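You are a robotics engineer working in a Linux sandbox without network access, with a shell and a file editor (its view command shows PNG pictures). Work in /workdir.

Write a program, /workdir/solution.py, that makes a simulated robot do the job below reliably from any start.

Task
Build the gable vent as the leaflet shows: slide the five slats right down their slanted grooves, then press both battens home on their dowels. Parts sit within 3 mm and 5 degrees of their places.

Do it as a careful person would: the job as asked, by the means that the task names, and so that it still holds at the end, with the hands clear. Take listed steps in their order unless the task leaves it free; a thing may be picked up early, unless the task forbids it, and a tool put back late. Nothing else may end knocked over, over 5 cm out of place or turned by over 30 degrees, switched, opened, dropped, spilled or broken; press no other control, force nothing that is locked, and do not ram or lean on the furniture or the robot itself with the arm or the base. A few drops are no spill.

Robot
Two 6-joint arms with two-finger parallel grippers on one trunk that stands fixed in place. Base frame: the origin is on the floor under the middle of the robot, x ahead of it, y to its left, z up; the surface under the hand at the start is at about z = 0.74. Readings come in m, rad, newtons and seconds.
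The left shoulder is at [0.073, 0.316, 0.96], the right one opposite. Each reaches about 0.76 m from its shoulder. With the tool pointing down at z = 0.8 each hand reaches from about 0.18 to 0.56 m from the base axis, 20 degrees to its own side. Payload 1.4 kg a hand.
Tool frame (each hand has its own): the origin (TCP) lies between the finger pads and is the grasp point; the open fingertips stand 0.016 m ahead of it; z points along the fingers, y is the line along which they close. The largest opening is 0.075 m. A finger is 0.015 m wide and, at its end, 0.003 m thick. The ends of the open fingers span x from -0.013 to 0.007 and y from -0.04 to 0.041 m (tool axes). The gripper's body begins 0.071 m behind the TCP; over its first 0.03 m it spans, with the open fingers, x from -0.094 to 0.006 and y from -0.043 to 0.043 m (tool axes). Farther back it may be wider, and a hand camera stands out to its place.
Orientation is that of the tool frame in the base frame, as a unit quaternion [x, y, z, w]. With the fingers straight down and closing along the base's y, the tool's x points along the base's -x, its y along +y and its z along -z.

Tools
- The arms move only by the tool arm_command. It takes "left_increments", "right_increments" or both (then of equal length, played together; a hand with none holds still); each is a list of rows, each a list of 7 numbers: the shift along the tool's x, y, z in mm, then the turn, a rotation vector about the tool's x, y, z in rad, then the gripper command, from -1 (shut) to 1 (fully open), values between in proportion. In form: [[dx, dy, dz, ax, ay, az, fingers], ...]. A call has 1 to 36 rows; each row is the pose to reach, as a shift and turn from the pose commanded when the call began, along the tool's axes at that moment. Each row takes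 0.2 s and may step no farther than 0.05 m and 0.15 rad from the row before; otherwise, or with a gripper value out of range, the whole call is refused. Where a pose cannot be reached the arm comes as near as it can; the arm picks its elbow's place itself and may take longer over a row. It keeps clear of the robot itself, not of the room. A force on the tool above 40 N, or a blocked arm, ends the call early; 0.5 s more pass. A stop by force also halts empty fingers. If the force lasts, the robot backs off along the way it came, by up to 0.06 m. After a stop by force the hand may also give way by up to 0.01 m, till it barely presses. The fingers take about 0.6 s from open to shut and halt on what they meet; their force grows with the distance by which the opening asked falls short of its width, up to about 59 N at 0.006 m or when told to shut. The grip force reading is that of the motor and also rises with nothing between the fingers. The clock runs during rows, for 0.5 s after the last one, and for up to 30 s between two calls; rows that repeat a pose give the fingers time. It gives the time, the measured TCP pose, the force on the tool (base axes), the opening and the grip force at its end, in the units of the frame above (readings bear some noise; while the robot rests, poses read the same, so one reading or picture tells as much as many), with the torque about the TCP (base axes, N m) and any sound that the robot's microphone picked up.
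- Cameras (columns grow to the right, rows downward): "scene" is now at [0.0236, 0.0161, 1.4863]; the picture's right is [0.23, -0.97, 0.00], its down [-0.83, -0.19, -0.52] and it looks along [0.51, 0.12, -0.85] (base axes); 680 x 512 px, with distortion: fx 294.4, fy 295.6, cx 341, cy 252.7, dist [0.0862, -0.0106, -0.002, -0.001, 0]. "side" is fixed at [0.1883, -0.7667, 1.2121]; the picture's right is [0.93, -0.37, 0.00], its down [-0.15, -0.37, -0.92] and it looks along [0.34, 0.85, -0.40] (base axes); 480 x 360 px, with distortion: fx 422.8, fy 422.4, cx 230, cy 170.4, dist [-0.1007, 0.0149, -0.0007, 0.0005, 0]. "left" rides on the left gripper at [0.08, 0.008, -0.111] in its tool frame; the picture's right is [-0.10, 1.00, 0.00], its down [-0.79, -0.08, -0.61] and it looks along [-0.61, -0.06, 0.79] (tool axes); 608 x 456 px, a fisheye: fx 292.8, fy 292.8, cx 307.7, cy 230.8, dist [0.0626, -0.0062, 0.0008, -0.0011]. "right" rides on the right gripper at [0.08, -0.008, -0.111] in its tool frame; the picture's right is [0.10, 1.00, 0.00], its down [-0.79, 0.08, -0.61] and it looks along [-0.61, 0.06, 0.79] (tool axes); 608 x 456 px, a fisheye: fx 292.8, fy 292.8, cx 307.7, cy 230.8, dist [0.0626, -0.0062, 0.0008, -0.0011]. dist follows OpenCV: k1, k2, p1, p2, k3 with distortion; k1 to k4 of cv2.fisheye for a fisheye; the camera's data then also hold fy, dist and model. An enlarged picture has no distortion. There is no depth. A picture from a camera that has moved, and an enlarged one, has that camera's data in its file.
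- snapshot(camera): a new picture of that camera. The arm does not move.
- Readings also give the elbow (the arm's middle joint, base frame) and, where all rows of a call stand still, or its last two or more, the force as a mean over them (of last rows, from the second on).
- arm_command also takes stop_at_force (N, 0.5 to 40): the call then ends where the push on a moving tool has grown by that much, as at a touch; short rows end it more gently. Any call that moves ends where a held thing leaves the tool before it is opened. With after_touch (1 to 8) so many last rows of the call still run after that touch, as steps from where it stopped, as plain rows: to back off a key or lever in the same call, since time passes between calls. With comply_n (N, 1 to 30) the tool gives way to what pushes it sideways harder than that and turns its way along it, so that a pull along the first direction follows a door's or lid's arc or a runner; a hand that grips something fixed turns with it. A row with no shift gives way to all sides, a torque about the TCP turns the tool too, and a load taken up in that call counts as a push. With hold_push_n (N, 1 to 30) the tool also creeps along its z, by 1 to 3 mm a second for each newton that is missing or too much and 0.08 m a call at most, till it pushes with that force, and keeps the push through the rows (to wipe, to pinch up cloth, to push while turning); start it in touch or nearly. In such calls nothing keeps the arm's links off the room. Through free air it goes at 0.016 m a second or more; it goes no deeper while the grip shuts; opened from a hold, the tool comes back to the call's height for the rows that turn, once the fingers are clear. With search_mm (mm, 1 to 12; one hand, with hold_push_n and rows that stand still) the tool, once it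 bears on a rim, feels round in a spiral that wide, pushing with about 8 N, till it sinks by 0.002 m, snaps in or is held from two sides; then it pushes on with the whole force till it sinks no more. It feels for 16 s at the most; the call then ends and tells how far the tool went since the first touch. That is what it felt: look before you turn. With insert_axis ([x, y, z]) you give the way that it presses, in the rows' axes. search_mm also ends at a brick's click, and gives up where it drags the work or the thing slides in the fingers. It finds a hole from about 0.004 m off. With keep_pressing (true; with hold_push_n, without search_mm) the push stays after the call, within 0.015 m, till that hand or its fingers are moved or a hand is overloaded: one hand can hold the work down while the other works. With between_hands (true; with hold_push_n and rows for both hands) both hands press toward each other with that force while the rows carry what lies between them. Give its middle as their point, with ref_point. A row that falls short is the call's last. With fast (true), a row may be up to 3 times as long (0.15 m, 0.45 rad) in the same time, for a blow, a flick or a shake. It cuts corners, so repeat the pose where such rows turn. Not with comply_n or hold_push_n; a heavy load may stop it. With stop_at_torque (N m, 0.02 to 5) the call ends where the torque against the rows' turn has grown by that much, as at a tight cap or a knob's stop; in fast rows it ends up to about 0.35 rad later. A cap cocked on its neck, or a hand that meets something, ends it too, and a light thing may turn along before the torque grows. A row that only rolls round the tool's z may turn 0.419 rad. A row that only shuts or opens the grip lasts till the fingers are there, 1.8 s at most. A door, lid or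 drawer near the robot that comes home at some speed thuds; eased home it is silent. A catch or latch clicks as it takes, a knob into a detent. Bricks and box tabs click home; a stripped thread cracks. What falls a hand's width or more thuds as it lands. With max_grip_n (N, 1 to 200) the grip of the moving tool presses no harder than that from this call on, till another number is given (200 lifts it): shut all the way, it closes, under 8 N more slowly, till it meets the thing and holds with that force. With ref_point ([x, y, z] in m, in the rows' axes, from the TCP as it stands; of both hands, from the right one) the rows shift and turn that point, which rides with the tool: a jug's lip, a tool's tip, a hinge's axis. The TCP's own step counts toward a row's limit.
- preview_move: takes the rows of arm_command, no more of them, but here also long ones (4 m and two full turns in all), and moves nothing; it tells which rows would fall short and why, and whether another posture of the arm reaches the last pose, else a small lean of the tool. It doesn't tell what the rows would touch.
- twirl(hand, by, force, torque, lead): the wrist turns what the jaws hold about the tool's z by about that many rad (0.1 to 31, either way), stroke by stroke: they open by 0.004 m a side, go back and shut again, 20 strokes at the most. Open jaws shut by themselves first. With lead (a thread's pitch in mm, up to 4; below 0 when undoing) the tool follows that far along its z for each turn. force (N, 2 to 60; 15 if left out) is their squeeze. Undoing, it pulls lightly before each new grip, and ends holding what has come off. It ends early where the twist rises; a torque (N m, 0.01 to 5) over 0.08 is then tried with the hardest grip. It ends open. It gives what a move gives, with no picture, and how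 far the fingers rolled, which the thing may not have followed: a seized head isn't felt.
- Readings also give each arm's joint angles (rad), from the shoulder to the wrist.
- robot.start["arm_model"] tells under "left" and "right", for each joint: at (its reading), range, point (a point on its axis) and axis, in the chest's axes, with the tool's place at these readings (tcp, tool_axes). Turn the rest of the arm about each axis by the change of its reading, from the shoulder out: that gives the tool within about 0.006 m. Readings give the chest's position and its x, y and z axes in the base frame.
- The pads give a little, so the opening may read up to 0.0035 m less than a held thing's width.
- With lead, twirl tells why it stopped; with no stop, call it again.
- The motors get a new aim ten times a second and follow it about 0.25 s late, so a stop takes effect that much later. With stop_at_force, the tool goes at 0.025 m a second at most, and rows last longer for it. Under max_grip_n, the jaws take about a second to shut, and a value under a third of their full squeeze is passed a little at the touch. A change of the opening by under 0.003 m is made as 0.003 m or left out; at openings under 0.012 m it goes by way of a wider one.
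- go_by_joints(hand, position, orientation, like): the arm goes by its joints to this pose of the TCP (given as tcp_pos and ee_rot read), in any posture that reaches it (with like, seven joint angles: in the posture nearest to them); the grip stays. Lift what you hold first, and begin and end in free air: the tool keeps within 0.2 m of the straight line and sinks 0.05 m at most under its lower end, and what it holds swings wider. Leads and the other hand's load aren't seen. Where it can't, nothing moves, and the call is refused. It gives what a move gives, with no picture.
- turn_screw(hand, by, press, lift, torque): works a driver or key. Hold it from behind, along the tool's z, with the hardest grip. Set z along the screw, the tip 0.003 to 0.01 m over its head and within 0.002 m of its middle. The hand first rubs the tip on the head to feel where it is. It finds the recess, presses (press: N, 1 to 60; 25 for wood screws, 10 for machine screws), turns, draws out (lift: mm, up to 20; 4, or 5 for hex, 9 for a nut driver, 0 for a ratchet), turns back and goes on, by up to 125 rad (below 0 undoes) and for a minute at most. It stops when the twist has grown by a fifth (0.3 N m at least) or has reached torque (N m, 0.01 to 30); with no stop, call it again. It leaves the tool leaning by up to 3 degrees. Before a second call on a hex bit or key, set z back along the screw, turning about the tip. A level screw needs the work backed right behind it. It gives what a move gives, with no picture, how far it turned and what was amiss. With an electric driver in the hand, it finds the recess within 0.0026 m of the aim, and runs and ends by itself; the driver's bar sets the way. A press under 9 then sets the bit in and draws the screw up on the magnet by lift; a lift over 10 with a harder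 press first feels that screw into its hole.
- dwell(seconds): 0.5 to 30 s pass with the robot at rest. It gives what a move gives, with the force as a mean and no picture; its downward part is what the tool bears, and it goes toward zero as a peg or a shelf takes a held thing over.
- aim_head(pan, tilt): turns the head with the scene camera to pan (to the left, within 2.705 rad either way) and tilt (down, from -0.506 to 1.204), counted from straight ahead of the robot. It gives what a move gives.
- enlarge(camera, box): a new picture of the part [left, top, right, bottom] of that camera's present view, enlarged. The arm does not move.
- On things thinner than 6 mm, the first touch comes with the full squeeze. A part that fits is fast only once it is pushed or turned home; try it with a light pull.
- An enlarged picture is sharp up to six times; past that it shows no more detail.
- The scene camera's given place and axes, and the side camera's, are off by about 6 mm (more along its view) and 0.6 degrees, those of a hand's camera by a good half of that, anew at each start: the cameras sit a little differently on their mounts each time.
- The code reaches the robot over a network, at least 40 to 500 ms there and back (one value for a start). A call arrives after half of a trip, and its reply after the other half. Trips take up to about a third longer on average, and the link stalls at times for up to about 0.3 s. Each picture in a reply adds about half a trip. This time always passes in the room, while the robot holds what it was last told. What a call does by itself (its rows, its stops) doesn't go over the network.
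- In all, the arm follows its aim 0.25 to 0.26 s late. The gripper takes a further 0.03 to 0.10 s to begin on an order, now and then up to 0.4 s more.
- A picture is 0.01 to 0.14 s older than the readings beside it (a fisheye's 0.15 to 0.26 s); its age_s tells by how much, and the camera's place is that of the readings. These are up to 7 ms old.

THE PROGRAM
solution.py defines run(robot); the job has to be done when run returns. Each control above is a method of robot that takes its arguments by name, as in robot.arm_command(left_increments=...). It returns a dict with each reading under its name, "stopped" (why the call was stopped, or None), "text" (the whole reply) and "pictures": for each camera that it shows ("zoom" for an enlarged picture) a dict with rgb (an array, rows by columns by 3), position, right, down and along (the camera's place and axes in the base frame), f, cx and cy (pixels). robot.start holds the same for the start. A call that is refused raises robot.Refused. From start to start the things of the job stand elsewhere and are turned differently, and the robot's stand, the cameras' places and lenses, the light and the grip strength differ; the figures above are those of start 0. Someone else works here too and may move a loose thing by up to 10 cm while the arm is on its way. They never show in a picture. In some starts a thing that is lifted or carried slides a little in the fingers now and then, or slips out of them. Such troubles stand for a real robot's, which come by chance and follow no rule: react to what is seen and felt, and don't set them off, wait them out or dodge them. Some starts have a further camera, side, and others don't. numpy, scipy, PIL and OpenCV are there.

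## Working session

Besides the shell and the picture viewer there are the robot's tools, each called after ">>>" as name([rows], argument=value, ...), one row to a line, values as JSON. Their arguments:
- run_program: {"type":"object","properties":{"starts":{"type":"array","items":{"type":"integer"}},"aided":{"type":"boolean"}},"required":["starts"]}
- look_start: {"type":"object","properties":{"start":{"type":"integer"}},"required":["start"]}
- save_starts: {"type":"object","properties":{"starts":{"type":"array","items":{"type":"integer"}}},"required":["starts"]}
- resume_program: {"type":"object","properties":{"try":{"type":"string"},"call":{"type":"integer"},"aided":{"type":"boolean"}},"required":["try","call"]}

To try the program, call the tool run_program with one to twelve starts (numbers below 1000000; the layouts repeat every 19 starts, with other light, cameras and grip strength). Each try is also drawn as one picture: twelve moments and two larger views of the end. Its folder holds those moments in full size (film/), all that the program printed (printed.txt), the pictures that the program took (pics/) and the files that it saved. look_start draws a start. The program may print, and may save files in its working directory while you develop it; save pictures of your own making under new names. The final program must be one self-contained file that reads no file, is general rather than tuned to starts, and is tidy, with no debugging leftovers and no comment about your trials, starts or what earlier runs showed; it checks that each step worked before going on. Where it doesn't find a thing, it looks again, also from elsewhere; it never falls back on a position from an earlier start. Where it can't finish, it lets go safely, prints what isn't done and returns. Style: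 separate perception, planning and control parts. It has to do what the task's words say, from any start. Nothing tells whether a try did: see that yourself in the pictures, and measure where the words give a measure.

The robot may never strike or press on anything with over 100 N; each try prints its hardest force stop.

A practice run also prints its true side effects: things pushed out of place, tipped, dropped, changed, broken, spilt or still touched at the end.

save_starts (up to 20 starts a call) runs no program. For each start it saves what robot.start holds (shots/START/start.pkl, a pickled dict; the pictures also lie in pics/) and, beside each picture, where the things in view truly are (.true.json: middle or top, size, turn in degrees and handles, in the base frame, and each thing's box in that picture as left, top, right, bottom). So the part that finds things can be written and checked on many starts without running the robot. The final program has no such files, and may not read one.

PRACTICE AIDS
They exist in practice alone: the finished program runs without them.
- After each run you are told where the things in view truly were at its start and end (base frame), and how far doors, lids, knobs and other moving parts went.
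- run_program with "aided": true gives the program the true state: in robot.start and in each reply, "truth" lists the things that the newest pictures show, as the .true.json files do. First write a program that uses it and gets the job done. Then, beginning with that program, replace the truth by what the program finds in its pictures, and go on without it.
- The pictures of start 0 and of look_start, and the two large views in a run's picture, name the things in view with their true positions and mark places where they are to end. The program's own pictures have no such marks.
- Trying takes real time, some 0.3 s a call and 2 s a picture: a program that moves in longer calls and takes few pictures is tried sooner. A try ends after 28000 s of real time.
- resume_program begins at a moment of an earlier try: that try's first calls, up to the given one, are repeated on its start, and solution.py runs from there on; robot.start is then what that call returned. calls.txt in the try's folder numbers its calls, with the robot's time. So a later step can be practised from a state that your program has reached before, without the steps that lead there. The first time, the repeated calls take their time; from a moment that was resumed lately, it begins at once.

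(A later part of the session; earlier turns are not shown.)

```bash
cd /workdir && cat src/c_vision.py
```

```text
# =============================================================================
# Perception: fitting the parts' edges to pictures
# =============================================================================

DIRECTIONS = 16


class Estimate:
    """A pose with its uncertainty: spreads of shift and turn along its own axes, 0 where it is known.
    It may ride on another estimate, its base; `local` is then given in the axes of that one."""

    def __init__(self, local, spread=(0,) * 6, base=None):
        self.base, self.local = base, local.copy()
        self.loosen(spread)

    @property
    def pose(self):
        return self.local if self.base is None else self.base.pose @ self.local

    def loosen(self, spread):
        self.prior, self.spread = self.local.copy(), np.array(spread, float)
        self.free, self.doubt = np.flatnonzero(self.spread), self.spread
        return self

    def attach(self, base):
        """Rides on another base from now on, without moving."""
        self.local, self.base = self.pose if base is None else inverse(base.pose) @ self.pose, base
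        return self.loosen(self.spread)

    def rides_on(self, other):
        return self is other or (self.base is not None and self.base.rides_on(other))

    def deviation(self):
        return to_vector(inverse(self.prior) @ self.local)[self.free] / self.spread[self.free]

    def nudge(self, steps):
        vector = np.zeros(6)
        vector[self.free] = steps * self.spread[self.free]
        self.local = self.local @ from_vector(vector)

    def motion(self, points):
        """How points that ride on this pose move for one spread of each free direction: N x 3 x free."""
        place = self.pose
        axes, arms = place[:3, :3].T, points - place[:3, 3]
        columns = [np.broadcast_to(axes[i], points.shape) if i < 3 else np.cross(axes[i - 3], arms) for i in self.free]
        return np.stack(columns, -1) * self.spread[self.free]


def spreads(distance, angle):
    return (distance,) * 3 + (angle,) * 3


def on_bench(distance, angle):
    return distance, distance, 0, 0, 0, angle


class Body(Estimate):
    def __init__(self, shape, local, spread=(0,) * 6, base=None):
        super().__init__(local, spread, base)
        self.shape = shape


def smoothstep(value, low, high):
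    return np.clip((value - low) / (high - low), 0, 1)


def woodiness(rgb):
    """0 to 1 for each pixel: warmer than the picture's greys, or burnt out."""
    red, blue = rgb[..., 0], rgb[..., 2]
    warmth = (red - blue) / (red + blue + 12)
    lit = warmth[(red + blue > 120) & (red < 250)]
    neutral = np.clip(np.percentile(lit, 15), -0.2, 0.2) if lit.size > 500 else 0.0
    return np.maximum(smoothstep(warmth - neutral, 0.10, 0.26), smoothstep(red, 246, 253))


def darkness(rgb):
    return 1 - smoothstep(rgb.max(-1), 70, 130)


def reported_place(data):
    return pose(Rotation.from_matrix(np.c_[data['right'], data['down'], data['along']]).as_matrix(), data['position'])


class Picture:
    """One picture with its lens. `screens` are (estimate, solid) pairs of the robot that may block the view."""

    def __init__(self, data, camera, screens=(), matter=woodiness):
        self.camera, self.screens = camera, list(screens)
        self.focal = np.array([data['f'], data.get('fy', data['f'])])
        self.centre = np.array([data['cx'], data['cy']])
        self.model, self.dist = data.get('model'), data.get('dist')
        self.rgb = cv2.GaussianBlur(np.asarray(data['rgb'], np.float32), (0, 0), 0.6)
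        self.size = np.array(self.rgb.shape[1::-1])
        self.planes = np.dstack([self.rgb, matter(self.rgb)])
        self._maps = {}

    def project(self, points):
        """Pixels of points given in the camera's axes."""
        x, y, z = np.moveaxis(points, -1, 0)
        if self.model == 'fisheye':
            radius = np.maximum(np.hypot(x, y), 1e-9)
            angle = np.minimum(np.arctan2(radius, z), 1.5)
            scale = angle * np.polyval([*self.dist[3::-1], 1], angle ** 2) / radius
            return np.stack([x * scale, y * scale], -1) * self.focal + self.centre
        x, y = x / np.maximum(z, 1e-3), y / np.maximum(z, 1e-3)
        if self.model is not None:
            k1, k2, p1, p2, k3 = self.dist
            r2 = np.minimum(x * x + y * y, 4.0)
            scale = 1 + r2 * (k1 + r2 * (k2 + r2 * k3))
            x, y = (x * scale + 2 * p1 * x * y + p2 * (r2 + 2 * x * x),
                    y * scale + p1 * (r2 + 2 * y * y) + 2 * p2 * x * y)
        return np.stack([x, y], -1) * self.focal + self.centre

    def pixels(self, points):
        return self.project(apply(inverse(self.camera.pose), points))

    def shows(self, pixels, border=5):
        inside = np.all((pixels > border) & (pixels < self.size - 1 - border), -1)
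        if self.model == 'fisheye':
            inside &= np.linalg.norm(pixels - self.centre, axis=-1) < 1.1 * self.focal[0]
        return inside

    def sample(self, pixels):
        pixels = pixels.astype(np.float32)
        return cv2.remap(self.planes, pixels[..., 0], pixels[..., 1], cv2.INTER_LINEAR, borderMode=cv2.BORDER_REPLICATE)

    def edge_maps(self, blur):
        """For each direction, how well a wooden edge that faces that way is seen within about `blur` pixels."""
        if 0 not in self._maps:
            self._maps[0] = direction_maps(self.planes)
        if blur not in self._maps:
            self._maps[blur] = widened(self._maps[0], blur)
        return self._maps[blur]


def edge_strength(inner, outer, further_in, further_out):
    """0 to 1: a step in colour with wood on its inner side and something else, or darker wood, outside."""
    step = outer[..., :3] - inner[..., :3]
    contrast = np.sqrt((step ** 2).sum(-1)) / ((inner[..., 0] + outer[..., 0]) / 2 + 50)
    toward_brighter_wood = further_out[..., 3] * (step[..., 0] > 0)
    return contrast ** 2 / (contrast ** 2 + 0.16 ** 2) * (0.1 + 0.9 * further_in[..., 3]) * (1 - 0.45 * toward_brighter_wood)


def direction_maps(planes):
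    """For each direction, the strength of straight edges that face that way, at half the size."""
    small = cv2.resize(planes, None, fx=0.5, fy=0.5, interpolation=cv2.INTER_AREA)

    def moved(image, angle, across, along=0.0):
        offset = turn('z', angle)[:2, :2] @ (across, along)
        return cv2.warpAffine(image, np.c_[np.eye(2), -offset], small.shape[1::-1], borderMode=cv2.BORDER_REPLICATE)

    maps = []
    for angle in np.arange(DIRECTIONS) * 2 * np.pi / DIRECTIONS:
        inner, outer = moved(small, angle, -1), moved(small, angle, 1)
        strength = edge_strength(inner, outer, inner, outer)
        maps.append(np.minimum(np.minimum(moved(strength, angle, 0, -2), moved(strength, angle, 0, 2)), strength))
    return np.array(maps)


def widened(maps, blur):
    reach = 2 * int(blur / 4) + 1
    disc = cv2.getStructuringElement(cv2.MORPH_ELLIPSE, (reach, reach))
    return np.array([cv2.GaussianBlur(cv2.dilate(layer, disc), (0, 0), blur / 3) for layer in maps])


def direction_index(vectors):
    return np.round(np.arctan2(vectors[:, 1], vectors[:, 0]) / (2 * np.pi) * DIRECTIONS).astype(int) % DIRECTIONS


class Outline:
    """The edges of one body that one picture should show."""

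    def __init__(self, picture, body, bodies):
        self.picture, self.body = picture, body
        eye = picture.camera.pose[:3, 3]
        samples = body.shape.samples
        points = apply(body.pose, samples[:, :3])
        tangent, face1, face2 = (samples[:, i:i + 3] @ body.pose[:3, :3].T for i in (3, 6, 9))
        sight = unit(points - eye)
        facing1, facing2 = -(face1 * sight).sum(1), -(face2 * sight).sum(1)
        crease = (facing1 > 0.04) & (facing2 > 0.04)
        lighter = np.maximum(face1[:, 2], 0) - np.maximum(face2[:, 2], 0)
        keep = np.where(crease, np.abs(lighter) > 0.4, np.maximum(facing1, facing2) > 0.04)
        # On a bevel the edge is seen at the outer border of a silhouette and near the dark border of a crease.
        on_face2 = np.where(crease, np.where(lighter > 0, 0.75, 0.25), (facing1 > facing2) == (facing1 + facing2 > 0))
        on_face2 = on_face2[:, None]
        points = points - samples[:, 12:13] * (on_face2 * face1 + (1 - on_face2) * face2)
        outward = np.where(crease[:, None], (face2 - face1) * np.sign(lighter)[:, None], face1 + face2)
        pixels = picture.pixels(points)
        keep &= picture.shows(pixels) & ((points - eye) @ picture.camera.pose[:3, 2] > 0.02)
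        keep &= np.abs((tangent * sight).sum(1)) < 0.97
        index = np.flatnonzero(keep)
        blockers = [(b.pose, s, -1.5 * MM if b is body else -0.3 * MM) for b in bodies for s in b.shape.solids]
        blockers += [(e.pose, s, 2 * MM) for e, s in picture.screens]
        for place, solid, margin in blockers if len(index) else ():
            back = inverse(place)
            index = index[~solid.hides(apply(back, eye), apply(back, points[index]), margin)]
        self.points, self.pixels = points[index], pixels[index]
        # Points of one edge share their errors, so a long edge counts for less than its length.
        edge = samples[index, 14].astype(int)
        self.trust = samples[index, 13] / np.sqrt(np.bincount(edge)[edge])
        self.lens = np.stack([picture.pixels(self.points + 0.1 * MM * axis) - self.pixels for axis in AXES], -1) / (0.1 * MM)
        self.along = unit(np.einsum('nij,nj->ni', self.lens, tangent[index]))
        self.across = self.along[:, ::-1] * (1, -1)
        self.across *= np.where(np.einsum('ni,nij,nj->n', self.across, self.lens, outward[index]) < 0, -1, 1)[:, None]

    def flow(self, estimate):
        """Pixels moved for one spread of each free direction of an estimate: N x 2 x free."""
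        sign = int(self.body.rides_on(estimate)) - int(self.picture.camera.rides_on(estimate))
        return sign * self.lens @ estimate.motion(self.points)

    def measure(self, reach):
        """Finds the nearest good edge across each point: sets its `offset` in pixels and its `strength`."""
        steps = np.arange(-2 * reach - 5, 2 * reach + 6) / 2
        line = self.pixels[:, None] + steps[None, :, None] * self.across[:, None]
        profile = sum(self.picture.sample(line + side * self.along[:, None]) for side in (-1.5, 0, 1.5)) / 3
        strength = edge_strength(profile[:, 2:-6], profile[:, 6:-2], profile[:, :-8], profile[:, 8:])
        slope = np.linalg.norm(profile[:, 6:-2, :3] - profile[:, 2:-6, :3], axis=-1)
        before, at, after = slope[:, :-2], slope[:, 1:-1], slope[:, 2:]
        steps, strength = steps[5:-5], strength[:, 1:-1] * ((at >= before) & (at > after))
        best = np.argmax(strength * np.sqrt(at) * np.exp(-0.5 * (steps / (0.7 * reach)) ** 2), 1)
        pick = np.arange(len(best)), best
        curve = np.minimum(before[pick] - 2 * at[pick] + after[pick], -1e-6)
        self.offset = steps[best] + np.clip(0.25 * (before[pick] - after[pick]) / curve, -0.25, 0.25)
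        self.strength = strength[pick]
        return self

    def agreement(self):
        return smoothstep(self.strength, 0.08, 0.4) * np.exp(-0.5 * (self.offset / 1.2) ** 2)


class Scene:
    """Pictures and bodies whose poses are estimated together."""

    def __init__(self, pictures, bodies):
        self.pictures, self.bodies = list(pictures), list(bodies)

    def outlines(self, bodies=None, pictures=None):
        found = [Outline(picture, body, self.bodies) for picture in pictures or self.pictures
                 for body in bodies or self.bodies if len(body.shape.samples)]
        return [outline for outline in found if len(outline.points)]

    def support(self, bodies=None, pictures=None):
        """The share of the expected edges that the pictures bear out, and how much was expected."""
        outlines = [outline.measure(2) for outline in self.outlines(bodies, pictures)]
        expected = sum(outline.trust.sum() for outline in outlines)
        return sum(outline.trust @ outline.agreement() for outline in outlines) / max(expected, 1), expected

    def refine(self, estimates, bodies=None, pictures=None, reaches=(5, 4, 3, 2, 2)):
        """Robust least squares on the distances between expected and seen edges."""
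        estimates = [estimate for estimate in estimates if len(estimate.free)]
        bounds = np.cumsum([0] + [len(estimate.free) for estimate in estimates])
        for reach in reaches:
            outlines = [outline.measure(reach) for outline in self.outlines(bodies, pictures)]
            if not outlines or not estimates:
                return
            slopes = np.vstack([np.hstack([np.einsum('ni,nij->nj', o.across, o.flow(e)) for e in estimates])
                                for o in outlines])
            offsets = np.concatenate([o.offset for o in outlines])
            weights = 4 * np.concatenate([o.strength * o.trust for o in outlines])
            deviation = np.concatenate([estimate.deviation() for estimate in estimates])
            step = np.zeros(bounds[-1])
            for scale in (0.6 * reach, 0.4 * reach, 0.3 * reach):
                weighted = slopes.T * (weights / (1 + ((offsets - slopes @ step) / scale) ** 2))
                information = weighted @ slopes + np.eye(len(step))
                step = np.linalg.solve(information, weighted @ offsets - deviation)
            covariance = np.linalg.inv(information)
            for estimate, low, high in zip(estimates, bounds, bounds[1:]):
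                estimate.nudge(step[low:high])
                estimate.doubt = np.zeros(6)
                estimate.doubt[estimate.free] = np.sqrt(np.diag(covariance))[low:high] * estimate.spread[estimate.free]

    def search(self, estimate, bodies=None, pictures=None):
        """Seeks one estimate within its whole spread with a swarm of guesses, then refines the best of them."""
        random = np.random.default_rng(0)
        outlines = self.outlines(bodies, pictures)
        if not outlines:
            return
        thin = max(1, sum(len(o.points) for o in outlines) // 250)
        pieces = [(o.picture, o.pixels[::thin], o.flow(estimate)[::thin], o.trust[::thin], direction_index(o.across[::thin]))
                  for o in outlines]
        total = sum(piece[3].sum() for piece in pieces)
        deviation = estimate.deviation()

        def merit(guesses, blur):
            result = -0.003 * ((guesses + deviation) ** 2).sum(1)
            for picture, pixels, flow, trust, direction in pieces:
                maps = picture.edge_maps(blur)
                moved = (pixels.ravel() + guesses @ flow.reshape(-1, flow.shape[2]).T).reshape(len(guesses), -1, 2)
                cells = np.clip((moved / 2 + 0.25).astype(int), 0, np.array(maps.shape[:0:-1]) - 1)
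                result = result + maps[direction, cells[..., 1], cells[..., 0]] @ trust / total
            return result

        flows = np.vstack([piece[2].reshape(-1, len(deviation)) for piece in pieces])
        metric = 2 * flows.T @ flows / len(flows)
        guesses = np.vstack([np.zeros(len(deviation)), random.normal(size=(3000, len(deviation))) * 1.2 - deviation])
        for blur, kept in ((12, 80), (12, 60), (6, 50), (6, 40), (6, 30), (3, 20), (3, 12), (3, 4)):
            ranked = guesses[np.argsort(-merit(guesses, blur))[:400]]
            leaders = distinct(ranked, metric, blur / 2 if kept > 4 else 3, kept)
            scatter = np.linalg.cholesky(np.linalg.inv(metric / (blur / 3) ** 2 + 2 * np.eye(len(metric))))
            offspring = np.repeat(leaders, 1600 // len(leaders), 0)
            guesses = np.vstack([leaders, offspring + random.normal(size=offspring.shape) @ scatter.T])
        start, results = estimate.local, []
        for leader in leaders:
            estimate.local = start
            estimate.nudge(leader)
            self.refine([estimate], bodies, pictures, reaches=(6, 4, 2))
            results.append((self.support(bodies, pictures)[0] - 0.003 * (estimate.deviation() ** 2).sum(), estimate.local))
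        estimate.local = max(results, key=lambda result: result[0])[1]


def distinct(ranked, metric, distance, count):
    """The first `count` of the ranked vectors that lie at least `distance` apart."""
    kept = []
    while len(ranked) and len(kept) < count:
        kept.append(ranked[0])
        gaps = ranked - ranked[0]
        ranked = ranked[np.einsum('ni,ij,nj->n', gaps, metric, gaps) > distance ** 2]
    return np.array(kept)



class PlanView:
    """The edges that pictures show in one level plane, as seen from straight above."""

    CELL = 2.5 * MM

    def __init__(self, pictures, height, low, high, known):
        self.low = np.array(low)
        xs, ys = (np.arange(a - self.CELL / 4, b, self.CELL / 2) for a, b in zip(low, high))
        grid = np.stack(np.meshgrid(xs[:len(xs) // 2 * 2], ys[:len(ys) // 2 * 2], [height]), -1)[:, :, 0]
        best, seen = 0.0, False
        for picture in pictures:
            pixels = picture.pixels(grid)
            visible = picture.shows(pixels[::2, ::2]) & ~self._explained(picture, pixels[::2, ::2], known)
            best = np.maximum(best, direction_maps(picture.sample(pixels)) * visible)
            seen = seen | visible
        self.maps = widened(np.maximum(best, 0.15 * ~seen).astype(np.float32), 5)

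    @staticmethod
    def _explained(picture, pixels, known):
        """Where the picture shows bodies that are known already."""
        covered = np.zeros(picture.size[::-1], np.uint8)
        for body in known:
            for solid in body.shape.solids:
                hull = picture.pixels(apply(body.pose, solid.rim))
                cv2.fillConvexPoly(covered, cv2.convexHull(np.clip(hull, -9999, 9999).astype(np.int32)), 1)
        pixels = pixels.astype(np.float32)
        return cv2.remap(cv2.dilate(covered, np.ones((3, 3))), pixels[..., 0], pixels[..., 1], cv2.INTER_NEAREST) > 0

    def matches(self, points, outward, count):
        """The best (x, y, yaw) for an outline that looks much the same after half a turn."""
        pad = int(np.hypot(*np.abs(points).max(0)) / self.CELL) + 2
        padded = np.pad(self.maps, ((0, 0), (pad, pad), (pad, pad)))
        rows, columns = self.maps.shape[1:]
        yaws = np.arange(0, 180, 3) * DEG
        scores = np.zeros((len(yaws), (rows + 1) // 2, (columns + 1) // 2), np.float32)
        for score, rotation in zip(scores, turn('z', yaws)[:, :2, :2]):
            cells = np.round(points @ rotation.T / self.CELL).astype(int) + pad
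            for (column, row), direction in zip(cells, direction_index(outward @ rotation.T)):
                score += padded[direction, row:row + rows:2, column:column + columns:2]
        found = []
        for _ in range(count):
            k, row, column = np.unravel_index(np.argmax(scores), scores.shape)
            found.append((*(self.low + 2 * self.CELL * np.array([column, row])), yaws[k]))
            scores[np.abs(wrap(yaws - yaws[k], np.pi)) < 10 * DEG, max(row - 3, 0):row + 4, max(column - 3, 0):column + 4] = 0
        return found


def top_outline(root, bodies):
    """The topmost level edges of bodies: their middle as a level pose, and their points and outward directions."""
    level = flat(*root.pose[:3, 3], yaw_of(root.pose))
    rows = []
    for body in bodies:
        place, samples = inverse(level) @ body.pose, body.shape.samples
        face1, face2 = (samples[:, i:i + 3] @ place[:3, :3].T for i in (6, 9))
        outward = np.where(face1[:, 2:] > 0.9, face2, face1)
        rows.append(np.c_[apply(place, samples[:, :3]), outward[:, :2]][np.maximum(face1[:, 2], face2[:, 2]) > 0.9])
    rows = np.vstack(rows)
    rows = rows[np.abs(rows[:, 2] - np.percentile(rows[:, 2], 50, method='lower')) < 4 * MM]
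    middle = (rows[:, :3].min(0) + rows[:, :3].max(0)) / 2
    rows = rows[np.linspace(0, len(rows) - 1, 90).astype(int)]
    return level @ shift(*middle), rows[:, :2] - middle[:2], rows[:, 3:]
```

```bash
cd /workdir && cat src/d_kin.py src/e_arm.py
```

```text
# =============================================================================
# The arms' kinematics
# =============================================================================

class ArmModel:
    """Closed-form kinematics of one arm (base yaw, three pitch joints, wrist yaw, roll) for one pose or a stack."""

    SHOULDER_OFFSET, UPPER, FORE = 0.02, 0.264, (0.245, 0.06)
    WRIST, TOOL, CRANK = 0.074, 0.1663, 0.044
    LEAST_BEND = 0.3

    def __init__(self, side, start):
        data = start['arm_model'][side]
        self.sign = 1.0 if side == 'right' else -1.0
        self.base = np.array(start['chest position']) + [*data['point'][0][:2], 0.0]
        self.limits = np.delete(np.array(data['range']), 2, axis=0)
        self.straight = np.arctan2(self.FORE[1], self.FORE[0])
        self.limits[2, 0] = self.straight + self.LEAST_BEND

    def links(self, joints):
        """Poses of the shoulder, elbow, wrist pitch joint, wrist yaw joint and tool."""
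        q = np.moveaxis(joints, -1, 0)
        shoulder = shift(*self.base) @ turn('z', self.sign * q[0]) @ shift(self.SHOULDER_OFFSET) @ turn('y', q[1])
        elbow = shoulder @ shift(z=self.UPPER) @ turn('y', q[2] - np.pi / 2)
        wrist = elbow @ shift(self.FORE[0], 0, self.FORE[1]) @ turn('y', q[3] - np.pi / 2)
        hand = wrist @ shift(z=-self.WRIST) @ turn('x', -self.sign * (q[4] - np.pi / 2))
        tool = hand @ turn('z', -self.sign * q[5]) @ turn('y', np.pi) @ shift(self.CRANK, 0, self.TOOL)
        return shoulder, elbow, wrist, hand, tool

    def tool(self, joints):
        return self.links(joints)[-1]

    def joints(self, tool):
        """Joint angles for a tool pose. Beyond the arm's reach the elbow comes out bent backward."""
        x, y, z = np.moveaxis((tool @ shift(-self.CRANK, 0, -self.TOOL))[..., :3, 3] - self.base, -1, 0)
        heading = np.arctan2(y, x)
        local = turn('z', -heading) @ tool
        pitch = np.arctan2(-local[..., 0, 2], -local[..., 2, 2])
        swing = np.arcsin(np.clip(local[..., 1, 2], -1, 1))
        rest = turn('x', -swing) @ turn('y', -pitch) @ local
        roll = np.arctan2(-rest[..., 0, 1], rest[..., 1, 1])
        out = np.hypot(x, y) - self.SHOULDER_OFFSET + self.WRIST * np.sin(pitch)
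        up = z + self.WRIST * np.cos(pitch)
        fore = np.hypot(*self.FORE)
        cosine = (out ** 2 + up ** 2 - self.UPPER ** 2 - fore ** 2) / (2 * self.UPPER * fore)
        bend = np.arccos(np.clip(cosine, -1, 1)) - np.maximum(cosine - 1, 0)
        lean = np.arctan2(out, up) - np.arctan2(fore * np.sin(bend), self.UPPER + fore * np.cos(bend))
        elbow = bend + self.straight
        return np.stack([self.sign * heading, lean, elbow, wrap(pitch + np.pi - lean - elbow),
                         np.pi / 2 - self.sign * swing, -self.sign * roll], -1)

    def room(self, joints):
        """The least angle left to a joint's limit; below 0 where the pose can't be taken."""
        return np.minimum(joints - self.limits[:, 0], self.limits[:, 1] - joints).min(-1)


class Calibration:
    """Where the tool truly is for given joint readings. Learns the errors of the joints' zeros,
    of the arm's foot and of the tool's seat from the places at which the hand camera finds itself."""

    PRIOR = np.r_[np.array([0.7, 1.2, 2.0, 2.5, 1.2, 2.5]) * DEG, 4 * MM, 4 * MM, 2 * MM, spreads(2 * MM, 0.4 * DEG)]
    SCATTER = np.array(spreads(1.3 * MM, 0.22 * DEG))
    WIDEST = np.array(spreads(9 * MM, 2.7 * DEG))

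    def __init__(self, model):
        self.model, self.sightings = model, []
        self.errors, self.covariance = np.zeros(15), np.eye(15)

    def tool(self, joints, errors=None):
        errors = (self.errors if errors is None else errors) * self.PRIOR
        return shift(*errors[6:9]) @ self.model.tool(joints + errors[:6]) @ from_vector(errors[9:])

    def links(self, joints):
        errors = self.errors * self.PRIOR
        return [shift(*errors[6:9]) @ link for link in self.model.links(joints + errors[:6])[:3]]

    def joints(self, tool):
        errors = self.errors * self.PRIOR
        return self.model.joints(shift(*-errors[6:9]) @ tool @ inverse(from_vector(errors[9:]))) - errors[:6]

    def room(self, joints):
        """The least angle left to a limit, both as the joints read and as they truly stand."""
        return np.minimum(self.model.room(joints), self.model.room(joints + (self.errors * self.PRIOR)[:6]))

    def _slopes(self, joints):
        back = inverse(self.tool(joints))
        return np.array([to_vector(back @ self.tool(joints, self.errors + step)) for step in np.eye(15) / 100]).T * 100

    def spread(self, joints):
        slopes = self._slopes(joints)
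        return np.minimum(np.sqrt(np.diag(slopes @ self.covariance @ slopes.T) + self.SCATTER ** 2), self.WIDEST)

    def learn(self, joints, seen, doubt):
        self.sightings = [s for s in self.sightings if np.abs(s[0] - joints).max() > 0.1]
        self.sightings.append((joints, seen, np.hypot(doubt, self.SCATTER)))
        for robust in (0, 1):
            information, pull = np.eye(15), -self.errors
            for q, place, noise in self.sightings:
                slopes, miss = self._slopes(q) / noise[:, None], to_vector(inverse(self.tool(q)) @ place) / noise
                weight = 1 / (1 + robust * (miss @ miss) / 30)
                information, pull = information + weight * slopes.T @ slopes, pull + weight * slopes.T @ miss
            self.covariance = np.linalg.inv(information)
            self.errors = self.errors + self.covariance @ pull


# =============================================================================
# Control: moving the arms
# =============================================================================

FULL_OPENING = 75 * MM


class Setback(Exception):
    """A step did not work out."""


class Arm:
    """One arm. Its methods take the poses at which the tool is truly to be, not those that it would read."""

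    PLAY = np.array([2.5, 6.0, 1.5, 0.0, 4.0, 2.2]) * 1e-3   # how far friction lets each joint trail its aim
    STIFFNESS = np.array([80.0, 80.0, 80.0, 10.0, 10.0, 10.0])   # N m for each rad that a joint trails its aim
    ROW_SHIFT, ROW_TURN = 30 * MM, 0.1

    def __init__(self, rig, side):
        self.rig, self.side = rig, side
        self.model = ArmModel(side, rig.robot.start)
        self.calibration = Calibration(self.model)
        self.hand, self.lens = Estimate(np.eye(4)), None
        self.correction = np.eye(4)
        self.load = None
        self.read(rig.robot.start)
        self.aim, self.slack, self.opening = self.joints, np.zeros(6), self.gap

    def read(self, reply):
        self.reading = pose(Rotation.from_quat(reply[self.side + '_ee_rot']).as_matrix(), reply[self.side + '_tcp_pos'])
        self.joints = self.model.joints(self.reading)
        self.gap = reply[self.side + '_finger_gap']
        self.force = np.array(reply[self.side + '_ft_force'])
        self.hand.local = self.calibration.tool(self.joints) @ self.correction

    @property
    def pose(self):
        return self.hand.pose

    def sighted(self, learn):
        """Takes over the place at which vision has just put the hand."""
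        if learn:
            self.calibration.learn(self.joints, self.pose, self.hand.doubt)
        self.correction = inverse(self.calibration.tool(self.joints)) @ self.pose

    def joints_for(self, tool):
        return self.calibration.joints(tool @ inverse(self.correction))

    def room_at(self, tool):
        return self.calibration.room(self.calibration.joints(tool))

    def solids(self, joints=None, opening=None):
        """(estimate, solid) pairs of the links and the gripper, as they stand or at other joint angles."""
        hand = self.hand if joints is None else Estimate(self.calibration.tool(joints))
        links = self.calibration.links(self.joints if joints is None else joints)
        gripper = gripper_solids(round(self.gap if opening is None else opening, 3))
        return [(Estimate(link), solid) for link, solid in zip(links, LINKS)] + [(hand, solid) for solid in gripper]

    def _rows(self, start, aims):
        back, fingers = inverse(self.model.tool(start)), float(np.clip(2 * self.opening / FULL_OPENING - 1, -1, 1))
        rows = [[*(to_vector(back @ self.model.tool(aim)) * (1000, 1000, 1000, 1, 1, 1)).tolist(), fingers] for aim in aims]
        return {self.side + '_increments': rows}

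    def _play(self, aims, **options):
        """Sends joint aims as rows. Returns the robot's reply."""
        for first in range(0, len(aims), 30):
            reply = self.rig.call('arm_command', **self._rows(self.aim, aims[first:first + 30]), **options)
            for aim in aims[first:first + 30]:
                self.slack, self.aim = np.clip(self.slack + aim - self.aim, -self.PLAY, self.PLAY), aim
            if reply['stopped']:
                self.aim, self.slack = self.joints, np.zeros(6)
                break
        return reply

    def may_follow(self, path):
        """Whether the robot itself finds every one of these joint readings in reach and clear of its body."""
        some = path[np.unique(np.linspace(0, len(path) - 1, 20).astype(int))]
        return 'fall short' not in self.rig.call('preview_move', **self._rows(self.joints, some))['text']

    @property
    def lead(self):
        """How far the aim lies beyond the joints, to make up for weight and other loads."""
        return self.aim - self.slack - self.joints

    def follow(self, path, pace=1.0, lead=None, **options):
        """Goes through joint readings, keeping the present lead unless another is given, and comes to rest."""
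        lead, slack, last, corners = self.lead if lead is None else lead, self.slack, self.joints, [self.aim]
        for joints in path:
            share = smoothstep(np.abs(joints - last), 0.5e-3, 2e-3)
            slack, last = slack + share * (self.PLAY * np.sign(joints - last) - slack), joints
            corners.append(joints + lead + slack)
        fine = np.vstack([np.linspace(a, b, 8, endpoint=False) for a, b in zip(corners, corners[1:])] + [corners[-1]])
        tools = self.model.tool(fine)
        steps = [max(distance / self.ROW_SHIFT, angle / self.ROW_TURN) for distance, angle in map(apart, tools, tools[1:])]
        progress = np.r_[0, np.cumsum(steps)] / pace + np.arange(len(fine)) * 1e-9
        count = int(np.ceil(1.25 * progress[-1]))
        time = np.arange(1, count + 1) / count
        eased = (time - 0.25 * np.sin(2 * np.pi * time) / (2 * np.pi)) * progress[-1]
        aims = np.stack([np.interp(eased, progress, column) for column in fine.T], -1)
        return self._play([*aims, aims[-1], aims[-1]], **options)

    def glide(self, *targets, pace=0.4, **options):
        """Goes in straight lines through the targets."""
        path = []
        for start, end in zip((self.pose,) + targets, targets):
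            distance, angle = apart(start, end)
            count = int(max(distance / (15 * MM), angle / 0.08)) + 1
            path += [self.joints_for(blend(start, end, (i + 1) / count)) for i in range(count)]
        if self.calibration.room(np.array(path)).min() < min(-0.1, self.calibration.room(self.joints) - 0.02):
            raise Setback(f'the {self.side} arm does not reach that far')
        reply = self.follow(path, pace, **options)
        note('    glide', self.side[0], len(path), md(to_vector(inverse(targets[-1]) @ self.pose)), self.force, 'room %.2f' % self.calibration.room(self.joints))
        return reply

    def settle(self, target, within=1.2 * MM, tries=4):
        """Corrects until the tool is at the target; a turn counts as the shift that it makes 0.1 m away."""
        for _ in range(tries):
            distance, angle = apart(self.pose, target)
            if distance < within and angle * 0.1 < within * 0.6:
                return
            self.glide(target)

    def travel(self, path, pace=1.0):
        """Goes a long way through free air."""
        self.aim, self.correction = self.joints + self.slack, np.eye(4)
        reply = self.follow(path, pace)
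        if reply['stopped']:
            raise Setback(f"the {self.side} arm was stopped on its way: {reply['stopped']}")

    def press(self, force, lead):
        """Leans on what the tool touches with a force, given in the base's axes, and then eases off to that lead."""
        slopes = (self.model.tool(self.joints + 1e-5 * np.eye(6)) - self.model.tool(self.joints))[:, :3, 3] / 1e-5
        reply = self.follow([self.joints], 0.4, lead + slopes @ force / self.STIFFNESS)
        note('press', force, self.force, np.array(reply[self.side + '_moment']) * 100, self.gap * 1000)
        self.follow([self.joints], 0.6, lead)

    def check_load(self):
        if self.load is not None and self.gap < self.held_gap - 3 * MM:
            raise Setback(f'the {self.side} hand has lost its load')

    def open(self, opening):
        self.opening = opening
        return self._play([self.aim] * 3)

    def close(self, force=200):
        self.opening = 0.0
        return self._play([self.aim] * 6, max_grip_n=force)


class Rig:
    """The robot: two arms and its cameras."""

    def __init__(self, robot):
        self.robot, self.snaps = robot, 0
        self.left, self.right = Arm(self, 'left'), Arm(self, 'right')
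        self.arms = (self.left, self.right)

    def other(self, arm):
        return self.left if arm is self.right else self.right

    def call(self, control, **arguments):
        try:
            reply = getattr(self.robot, control)(**arguments)
        except self.robot.Refused as refusal:
            raise Setback(f'{control} was refused: {refusal}') from refusal
        self.snaps += any('heard' in line and 'snap' in line for line in reply['text'].splitlines())
        if 'left_tcp_pos' in reply:
            for arm in self.arms:
                arm.read(reply)
        return reply

    def screens(self):
        return self.left.solids() + self.right.solids()
```

```bash
cd /workdir && cat src/f_bench.py src/g_plan.py
```

```text
# =============================================================================
# Perception: what stands where on the bench
# =============================================================================

SEEN = 0.58          # the support from which a body counts as seen
ENOUGH_EDGES = 12    # with less than this in view, nothing is concluded
STILL = on_bench(1 * MM, 0.3 * DEG)
NUDGED = on_bench(4 * MM, 1.5 * DEG)
FIXED = (0,) * 6


class Bench:
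    """The world model, and the looking that keeps it up to date."""

    AREA = (0.22, -0.75), (0.82, 0.75)
    WORK_DEPTH = 0.40

    def __init__(self, rig):
        self.rig = rig
        self.frame = Body(FRAME, shift(z=FRAME_TOP))
        self.rack = Body(RACK, flat(0, 0, RACK_SLAT_Z, -90 * DEG))
        self.slats = [Body(SLAT, rack_slot(slot), base=self.rack) for slot in range(GROOVES)]
        self.battens = [Body(BATTEN, shift(z=BENCH_Z + BATTEN_SIZE[2] / 2)) for _ in range(2)]
        self.found = []
        self.head, self.wide_view = None, None
        self.front = None
        for arm in rig.arms:
            arm.lens = self._lens_place(arm, rig.robot.start['pictures'][arm.side])

    @staticmethod
    def _lens_place(arm, data):
        """Finds where a hand camera sits on its gripper from the way that it sees the open fingers."""
        reported = inverse(arm.reading) @ reported_place(data)
        lens = Estimate(reported, spreads(3.5 * MM, 0.35 * DEG))
        scene = Scene([Picture(data, lens, matter=darkness)], [Body(FINGERS, np.eye(4))])
        scene.search(lens)
        scene.refine([lens])
        return Estimate(lens.pose if scene.support()[0] > 0.7 else reported, base=arm.hand)

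    def bodies(self):
        everything = [self.frame, self.rack, *self.slats, *self.battens]
        return [body for body in everything if any(body.rides_on(root) for root in self.found) or self.is_held(body)]

    def is_held(self, body):
        return any(body.rides_on(arm.hand) for arm in self.rig.arms)

    def riders(self, root):
        return [body for body in (self.frame, *self.slats, *self.battens) if body.rides_on(root)]

    def take_up(self, arm, part, hold):
        """Notes that a hand has a part, with the tool at `hold` in the part's axes."""
        self.found = [root for root in self.found if root is not part]
        part.base, part.local = arm.hand, inverse(hold)
        arm.load, arm.held_gap = part, arm.gap

    def put_down(self, arm, base, local):
        part, arm.load = arm.load, None
        part.base, part.local = base, local
        if base is None:
            self.found.append(part)

    def hand_picture(self, arm):
        data = self.rig.call('snapshot', camera=arm.side)['pictures'][arm.side]
        arm.hand.loosen(arm.calibration.spread(arm.joints))
        return Picture(data, arm.lens, self.rig.screens())

    def head_picture(self, low, high):
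        """An enlarged picture of a part of the bench."""
        corners = self.wide_view.pixels(box_corners((*low, BENCH_Z), (*high, BENCH_Z + 0.09)))
        box = np.clip([corners.min(0), corners.max(0)], 0, self.wide_view.size - 1).astype(int).ravel().tolist()
        return Picture(self.rig.call('enlarge', camera='scene', box=box)['pictures']['zoom'], self.head, self.rig.screens())

    def head_pictures(self):
        (near, right), (far, left) = self.AREA
        edges = np.linspace(right, left, 5)
        return [self.head_picture((near + 0.06, a), (far - 0.06, b)) for a, b in zip(edges, edges[1:])]

    def aim_head(self):
        self.rig.call('aim_head', pan=0.0, tilt=1.0)
        data = self.rig.call('snapshot', camera='scene')['pictures']['scene']
        self.head = Estimate(reported_place(data), (4 * MM, 4 * MM, 7 * MM) + (0.5 * DEG,) * 3)
        self.wide_view = Picture(data, self.head)

    def measure_front(self):
        """The bench's front edge is where the picture gets darker toward the robot all along a line."""
        xs, ys = np.arange(0.2, 0.42, 2 * MM), np.linspace(-0.35, 0.35, 70)
        grid = np.stack(np.meshgrid(xs, ys, [BENCH_Z]), -1)[:, :, 0]
        brightness = np.log(self.wide_view.sample(self.wide_view.pixels(grid))[..., 1] + 20)
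        self.front = xs[2 + np.argmax(np.percentile(brightness[:, 4:] - brightness[:, :-4], 30, axis=0))]

    def find(self, root, pictures, reach=None, also=()):
        """Seeks a thing that rests on the bench, anywhere or within reach of its last place.
        The estimates in `also` are refined along with it. Returns whether it was found."""
        riders = self.riders(root)
        known = [body for body in self.bodies() if not body.rides_on(root)]
        middle, points, outward = top_outline(root, riders)
        low, high = np.array(self.AREA)
        if reach is not None:
            span = reach + np.hypot(*np.abs(points).max(0))
            low, high = np.maximum(low, middle[:2, 3] - span), np.minimum(high, middle[:2, 3] + span)
        scene = Scene(pictures, known + riders + [root] * (root not in riders))
        estimates = [root, *also]
        before, results = [estimate.local for estimate in estimates], []
        for x, y, yaw in PlanView(pictures, middle[2, 3], low, high, known).matches(points, outward, 5):
            for angle in yaw + np.array([0, np.pi]):
                turned = abs(wrap(angle - yaw_of(middle)))
                if turned > np.pi / 2 and not (root is self.frame and len(riders) == 1):
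                    continue
                for estimate, local in zip(estimates, before):
                    estimate.local = local
                root.local = flat(x, y, middle[2, 3], angle) @ inverse(middle) @ root.local
                root.loosen(on_bench(6 * MM, 2 * DEG))
                scene.refine(estimates, riders, reaches=(8, 6, 4, 3, 2, 2))
                share, expected = scene.support(riders)
                results.append((share * min(1, expected / ENOUGH_EDGES), [estimate.local for estimate in estimates]))
        share, places = max(results, key=lambda result: result[0])
        for estimate, local in zip(estimates, places if share > SEEN else before):
            estimate.local = local
        root.loosen(NUDGED)
        self.found = [other for other in self.found if other is not root] + [root] * bool(share > SEEN)
        note('find', root, share, [round(r[0], 2) for r in results])
        return share > SEEN

    def missing(self):
        roots = [self.frame, self.rack] + [part for part in self.slats + self.battens if part.base is None]
        return [root for root in roots if root not in self.found and self.riders(root)]

    def survey(self):
        """Finds everything with the head camera, and with that how this camera truly stands."""
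        pictures = self.head_pictures()
        for root in self.missing():
            if self.find(root, pictures, also=[] if self.found else [self.head]):
                for other in self.found:
                    other.loosen(on_bench(20 * MM, 3 * DEG))
                Scene(pictures, self.bodies()).refine([self.head, *self.found])

    def look(self, arms, loose=(), learn=True):
        """Places the hands by what their cameras see, and refines the `loose` (estimate, spread) pairs with them.
        Returns the scene."""
        pictures = [self.hand_picture(arm) for arm in arms]
        scene = Scene(pictures, self.bodies())
        for root in self.found:
            root.loosen(STILL)
        for estimate, spread in loose:
            estimate.loosen(spread)
        resting = [body for body in scene.bodies if not self.is_held(body)]
        placed = []
        for arm, picture in zip(arms, pictures):
            scene.search(arm.hand, resting, [picture])
            if any(self.bears_out(scene, self.riders(root), [picture]) for root in self.found):
                placed.append(arm)
            else:
                arm.hand.local = arm.hand.prior
        for estimate, _ in loose:
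            scene.search(estimate, self.riders(estimate))
        estimates = [estimate for estimate, _ in loose]
        estimates += [root for root in self.found if root not in estimates and self.bears_out(scene, self.riders(root))]
        bodies = [body for body in scene.bodies if any(body.rides_on(estimate) for estimate in estimates)]
        scene.refine(estimates + [arm.hand for arm in placed], bodies)
        for arm in placed:
            arm.sighted(learn)
        watch(scene, arms, placed, estimates)
        return scene

    def inspect(self, arms, root, loose=(), again=True):
        """Looks at a thing that is worked on. If it isn't where it was, it is sought; and then the step has to be
        begun `again`, unless that is waived."""
        scene = self.look(arms, loose)
        if any(self.belies(scene, body) for body in (self.riders(root) if root is self.rack else [root])):
            for estimate, _ in loose:
                estimate.local = estimate.prior
            if not self.find(root, scene.pictures, 0.13) or again:
                raise Setback('a thing is not where it was')
        return scene

    @staticmethod
    def belies(scene, body):
        share, expected = scene.support([body])
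        return expected > ENOUGH_EDGES and share < 0.5

    @staticmethod
    def bears_out(scene, bodies, pictures=None, least=SEEN):
        share, expected = scene.support(bodies, pictures) if bodies else (0, 0)
        return share > least and expected > ENOUGH_EDGES


# =============================================================================
# Planning: clearance, paths and places to look from
# =============================================================================

FINGERS_DOWN = turn('y', np.pi)
THINGS_TOP = BENCH_Z + 0.09


@functools.lru_cache(None)
def skin_of(solids, spacing):
    return np.vstack([solid.skin(spacing) for solid in solids])


def nearest(points, obstacles):
    """The least distance from points to (pose, solid) pairs; anything over 0.06 counts as that."""
    least = 0.06
    for place, solid in obstacles:
        corners = apply(place, solid.corners)
        near = points[np.all((points > corners.min(0) - least) & (points < corners.max(0) + least), 1)]
        if len(near):
            least = min(least, solid.distance(apply(inverse(place), near)).min())
    return least


class Space:
    """Answers where an arm and its load may go."""

    ARM_GAP = 20 * MM

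    def __init__(self, bench):
        self.bench, self.rig = bench, bench.rig

    def resting(self, ignore=()):
        return [(body.pose, solid) for body in self.bench.bodies()
                if not self.bench.is_held(body) and body not in ignore for solid in body.shape.solids]

    def far_limit(self):
        """Nothing goes farther back than the parts lie or the work needs: the leaflet stands there."""
        return max([self.bench.front + self.bench.WORK_DEPTH]
                   + [apply(place, solid.corners)[:, 0].max() + 10 * MM for place, solid in self.resting()])

    def carried(self, arm):
        """Surface points of the arm's load, in the tool's axes."""
        points = [apply(inverse(arm.pose) @ body.pose, skin_of(tuple(body.shape.solids), 9 * MM))
                  for body in self.bench.bodies() if body.rides_on(arm.hand)]
        return np.vstack(points + [np.zeros((0, 3))])

    def partner(self, arm):
        """The other arm and its load as obstacles."""
        other = self.rig.other(arm)
        load = [(body, solid) for body in self.bench.bodies() if body.rides_on(other.hand) for solid in body.shape.solids]
        return [(estimate.pose, solid) for estimate, solid in other.solids() + load]

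    def clearance(self, arm, path, opening=None, things=None, partner=None, load=None):
        """The least gap that the arm keeps at the joint readings of `path`."""
        things = self.resting() if things is None else things
        partner = self.partner(arm) if partner is None else partner
        gripper = gripper_solids(round(arm.gap if opening is None else opening, 3))
        on_tool = np.vstack([skin_of(tuple(gripper[:4]), 16 * MM), skin_of(tuple(gripper[4:]), 8 * MM),
                             self.carried(arm) if load is None else load])
        least, far = np.inf, self.far_limit()
        for joints in np.atleast_2d(path):
            links = [apply(place, skin_of((solid,), 35 * MM)) for place, solid in zip(arm.calibration.links(joints), LINKS)]
            points = np.vstack([apply(arm.calibration.tool(joints), on_tool), *links[1:]])
            over_stand = np.maximum(points[:, 0] - STAND_FRONT, points[:, 2] - STAND_TOP).min()
            least = min(least, points[:, 2].min() - BENCH_Z, far + 15 * MM - points[:, 0].max(), over_stand,
                        nearest(points[points[:, 2] < THINGS_TOP + 0.06], things),
                        nearest(np.vstack([points, links[0]]), partner) - self.ARM_GAP)
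        return least

    def route(self, arm, target, gap=15 * MM):
        """Joint readings that lead to a tool pose, by way of higher places if need be; None if there are none."""
        start, goal = arm.joints, arm.calibration.joints(target)
        if arm.calibration.room(goal) < 0 or self.clearance(arm, goal, things=[]) < 0:
            return None
        gap = min(gap, self.clearance(arm, [start, goal]) - 2 * MM)
        home = arm.calibration.joints(self.aside(arm))
        ups = [arm.calibration.joints(self.above(arm, arm.pose, rise)) for rise in (0.04, 0.09)]
        overs = [arm.calibration.joints(self.above(arm, target, rise)) for rise in (0.04, 0.09)]
        middle = (start + goal) / 2
        tucked = [middle + (0, -lean, lean / 2, lean / 2, 0, 0) for lean in (0.15, 0.4)]
        detours = [[], *([via] for via in tucked + ups + overs), *map(list, zip(ups, overs)),
                   [ups[0], tucked[1], overs[0]], [home], [ups[1], home, overs[1]]]
        for detour in detours:
            corners = np.array([start, *detour, goal])
            if detour and arm.calibration.room(corners[1:-1]).min() < 0.03:
                continue
            path = np.vstack([np.linspace(a, b, int(np.abs(b - a).max() / 0.04) + 2)[1:] for a, b in zip(corners, corners[1:])])
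            if all(self.clearance(arm, part) >= gap for part in np.array_split(path, 6) if len(part)) and arm.may_follow(path):
                return list(corners[1:])
        return None

    @staticmethod
    def above(arm, tool, rise):
        """A pose over the given one, drawn back toward the shoulder as far as the arm's reach asks for."""
        inward = unit((arm.model.base - tool[:3, 3]) * (1, 1, 0))
        places = np.array([shift(*(inward * back + (0, 0, rise))) for back in np.linspace(0, 0.5 * rise, 6)]) @ tool
        return places[np.argmax(np.minimum(arm.room_at(places), min(0.25, arm.room_at(tool)) - 0.02))]

    @staticmethod
    def aside(arm):
        """Where a hand is out of the way and out of the head camera's view of the bench."""
        return shift(0.25, -0.52 * arm.model.sign, 1.0) @ FINGERS_DOWN

    def viewpoints(self, arm, spot, toward, distance, keep_clear=(), landmarks=()):
        """Tool poses, best first, from which the hand camera sees a spot from about the direction `toward`."""
        partner = list(keep_clear) or self.partner(arm)
        offsets = np.array([(turn('z', a) @ turn('y', b))[:3, 2] for b in np.arange(0, 61, 12) * DEG
                            for a in np.linspace(0, 2 * np.pi, int(12 * np.sin(b) / 0.4) + 1, endpoint=False)])
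        scales = np.repeat((0.85, 1.0, 1.2, 1.45), len(offsets))
        offsets = np.tile(offsets, (4, 1))
        right = unit(np.cross((0.1, 1.0, 0.0), -offsets))
        eyes = np.array([pose(np.c_[r, np.cross(-o, r), -o], spot + o * distance * s) for r, o, s in zip(right, offsets, scales)])
        costs = np.arccos(np.clip(offsets @ unit(np.array(toward)), -1, 1)) + 1.5 * np.abs(np.log(scales))
        for landmark in landmarks:
            costs += 0.3 * np.any([solid.hides(apply(inverse(place), landmark), apply(inverse(place), eyes[:, :3, 3]), 0)
                                   for place, solid in partner], 0)
        glances = [(18, 0), (30, 0), (8, 0), (22, -18), (22, 18)]   # how far the spot lies over and beside the picture's middle
        mounts = np.array([inverse(arm.lens.local @ turn('x', up * DEG) @ turn('y', side * DEG)) for up, side in glances])
        tools = eyes[:, None, None] @ turn('z', np.arange(0, 360, 15) * DEG)[:, None] @ mounts
        costs = np.broadcast_to(costs[:, None, None] + 0.15 * (np.arange(len(glances)) > 0), tools.shape[:3]).ravel()
        tools = tools.reshape(-1, 4, 4)
        joints = arm.calibration.joints(tools)
        room = arm.calibration.room(joints)
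        costs = costs + 1.5 * np.maximum(0.35 - room, 0) + 0.08 * np.abs(joints - arm.joints).max(1)
        order = np.argsort(np.where(room > 0.12, costs, np.inf))[:min(3000, (room > 0.12).sum())]
        corners = np.vstack([solid.corners for solid in gripper_solids(FULL_OPENING)[::2]])[::3]
        corners = (tools[order, :3] @ np.c_[corners, np.ones(len(corners))].T).transpose(0, 2, 1)
        roomy = np.all([solid.distance(apply(inverse(place), corners)).min(1) > 40 * MM for place, solid in partner], 0)
        for index in order[roomy][:300]:
            if self.clearance(arm, joints[index], partner=partner) > 20 * MM:
                yield tools[index]
```

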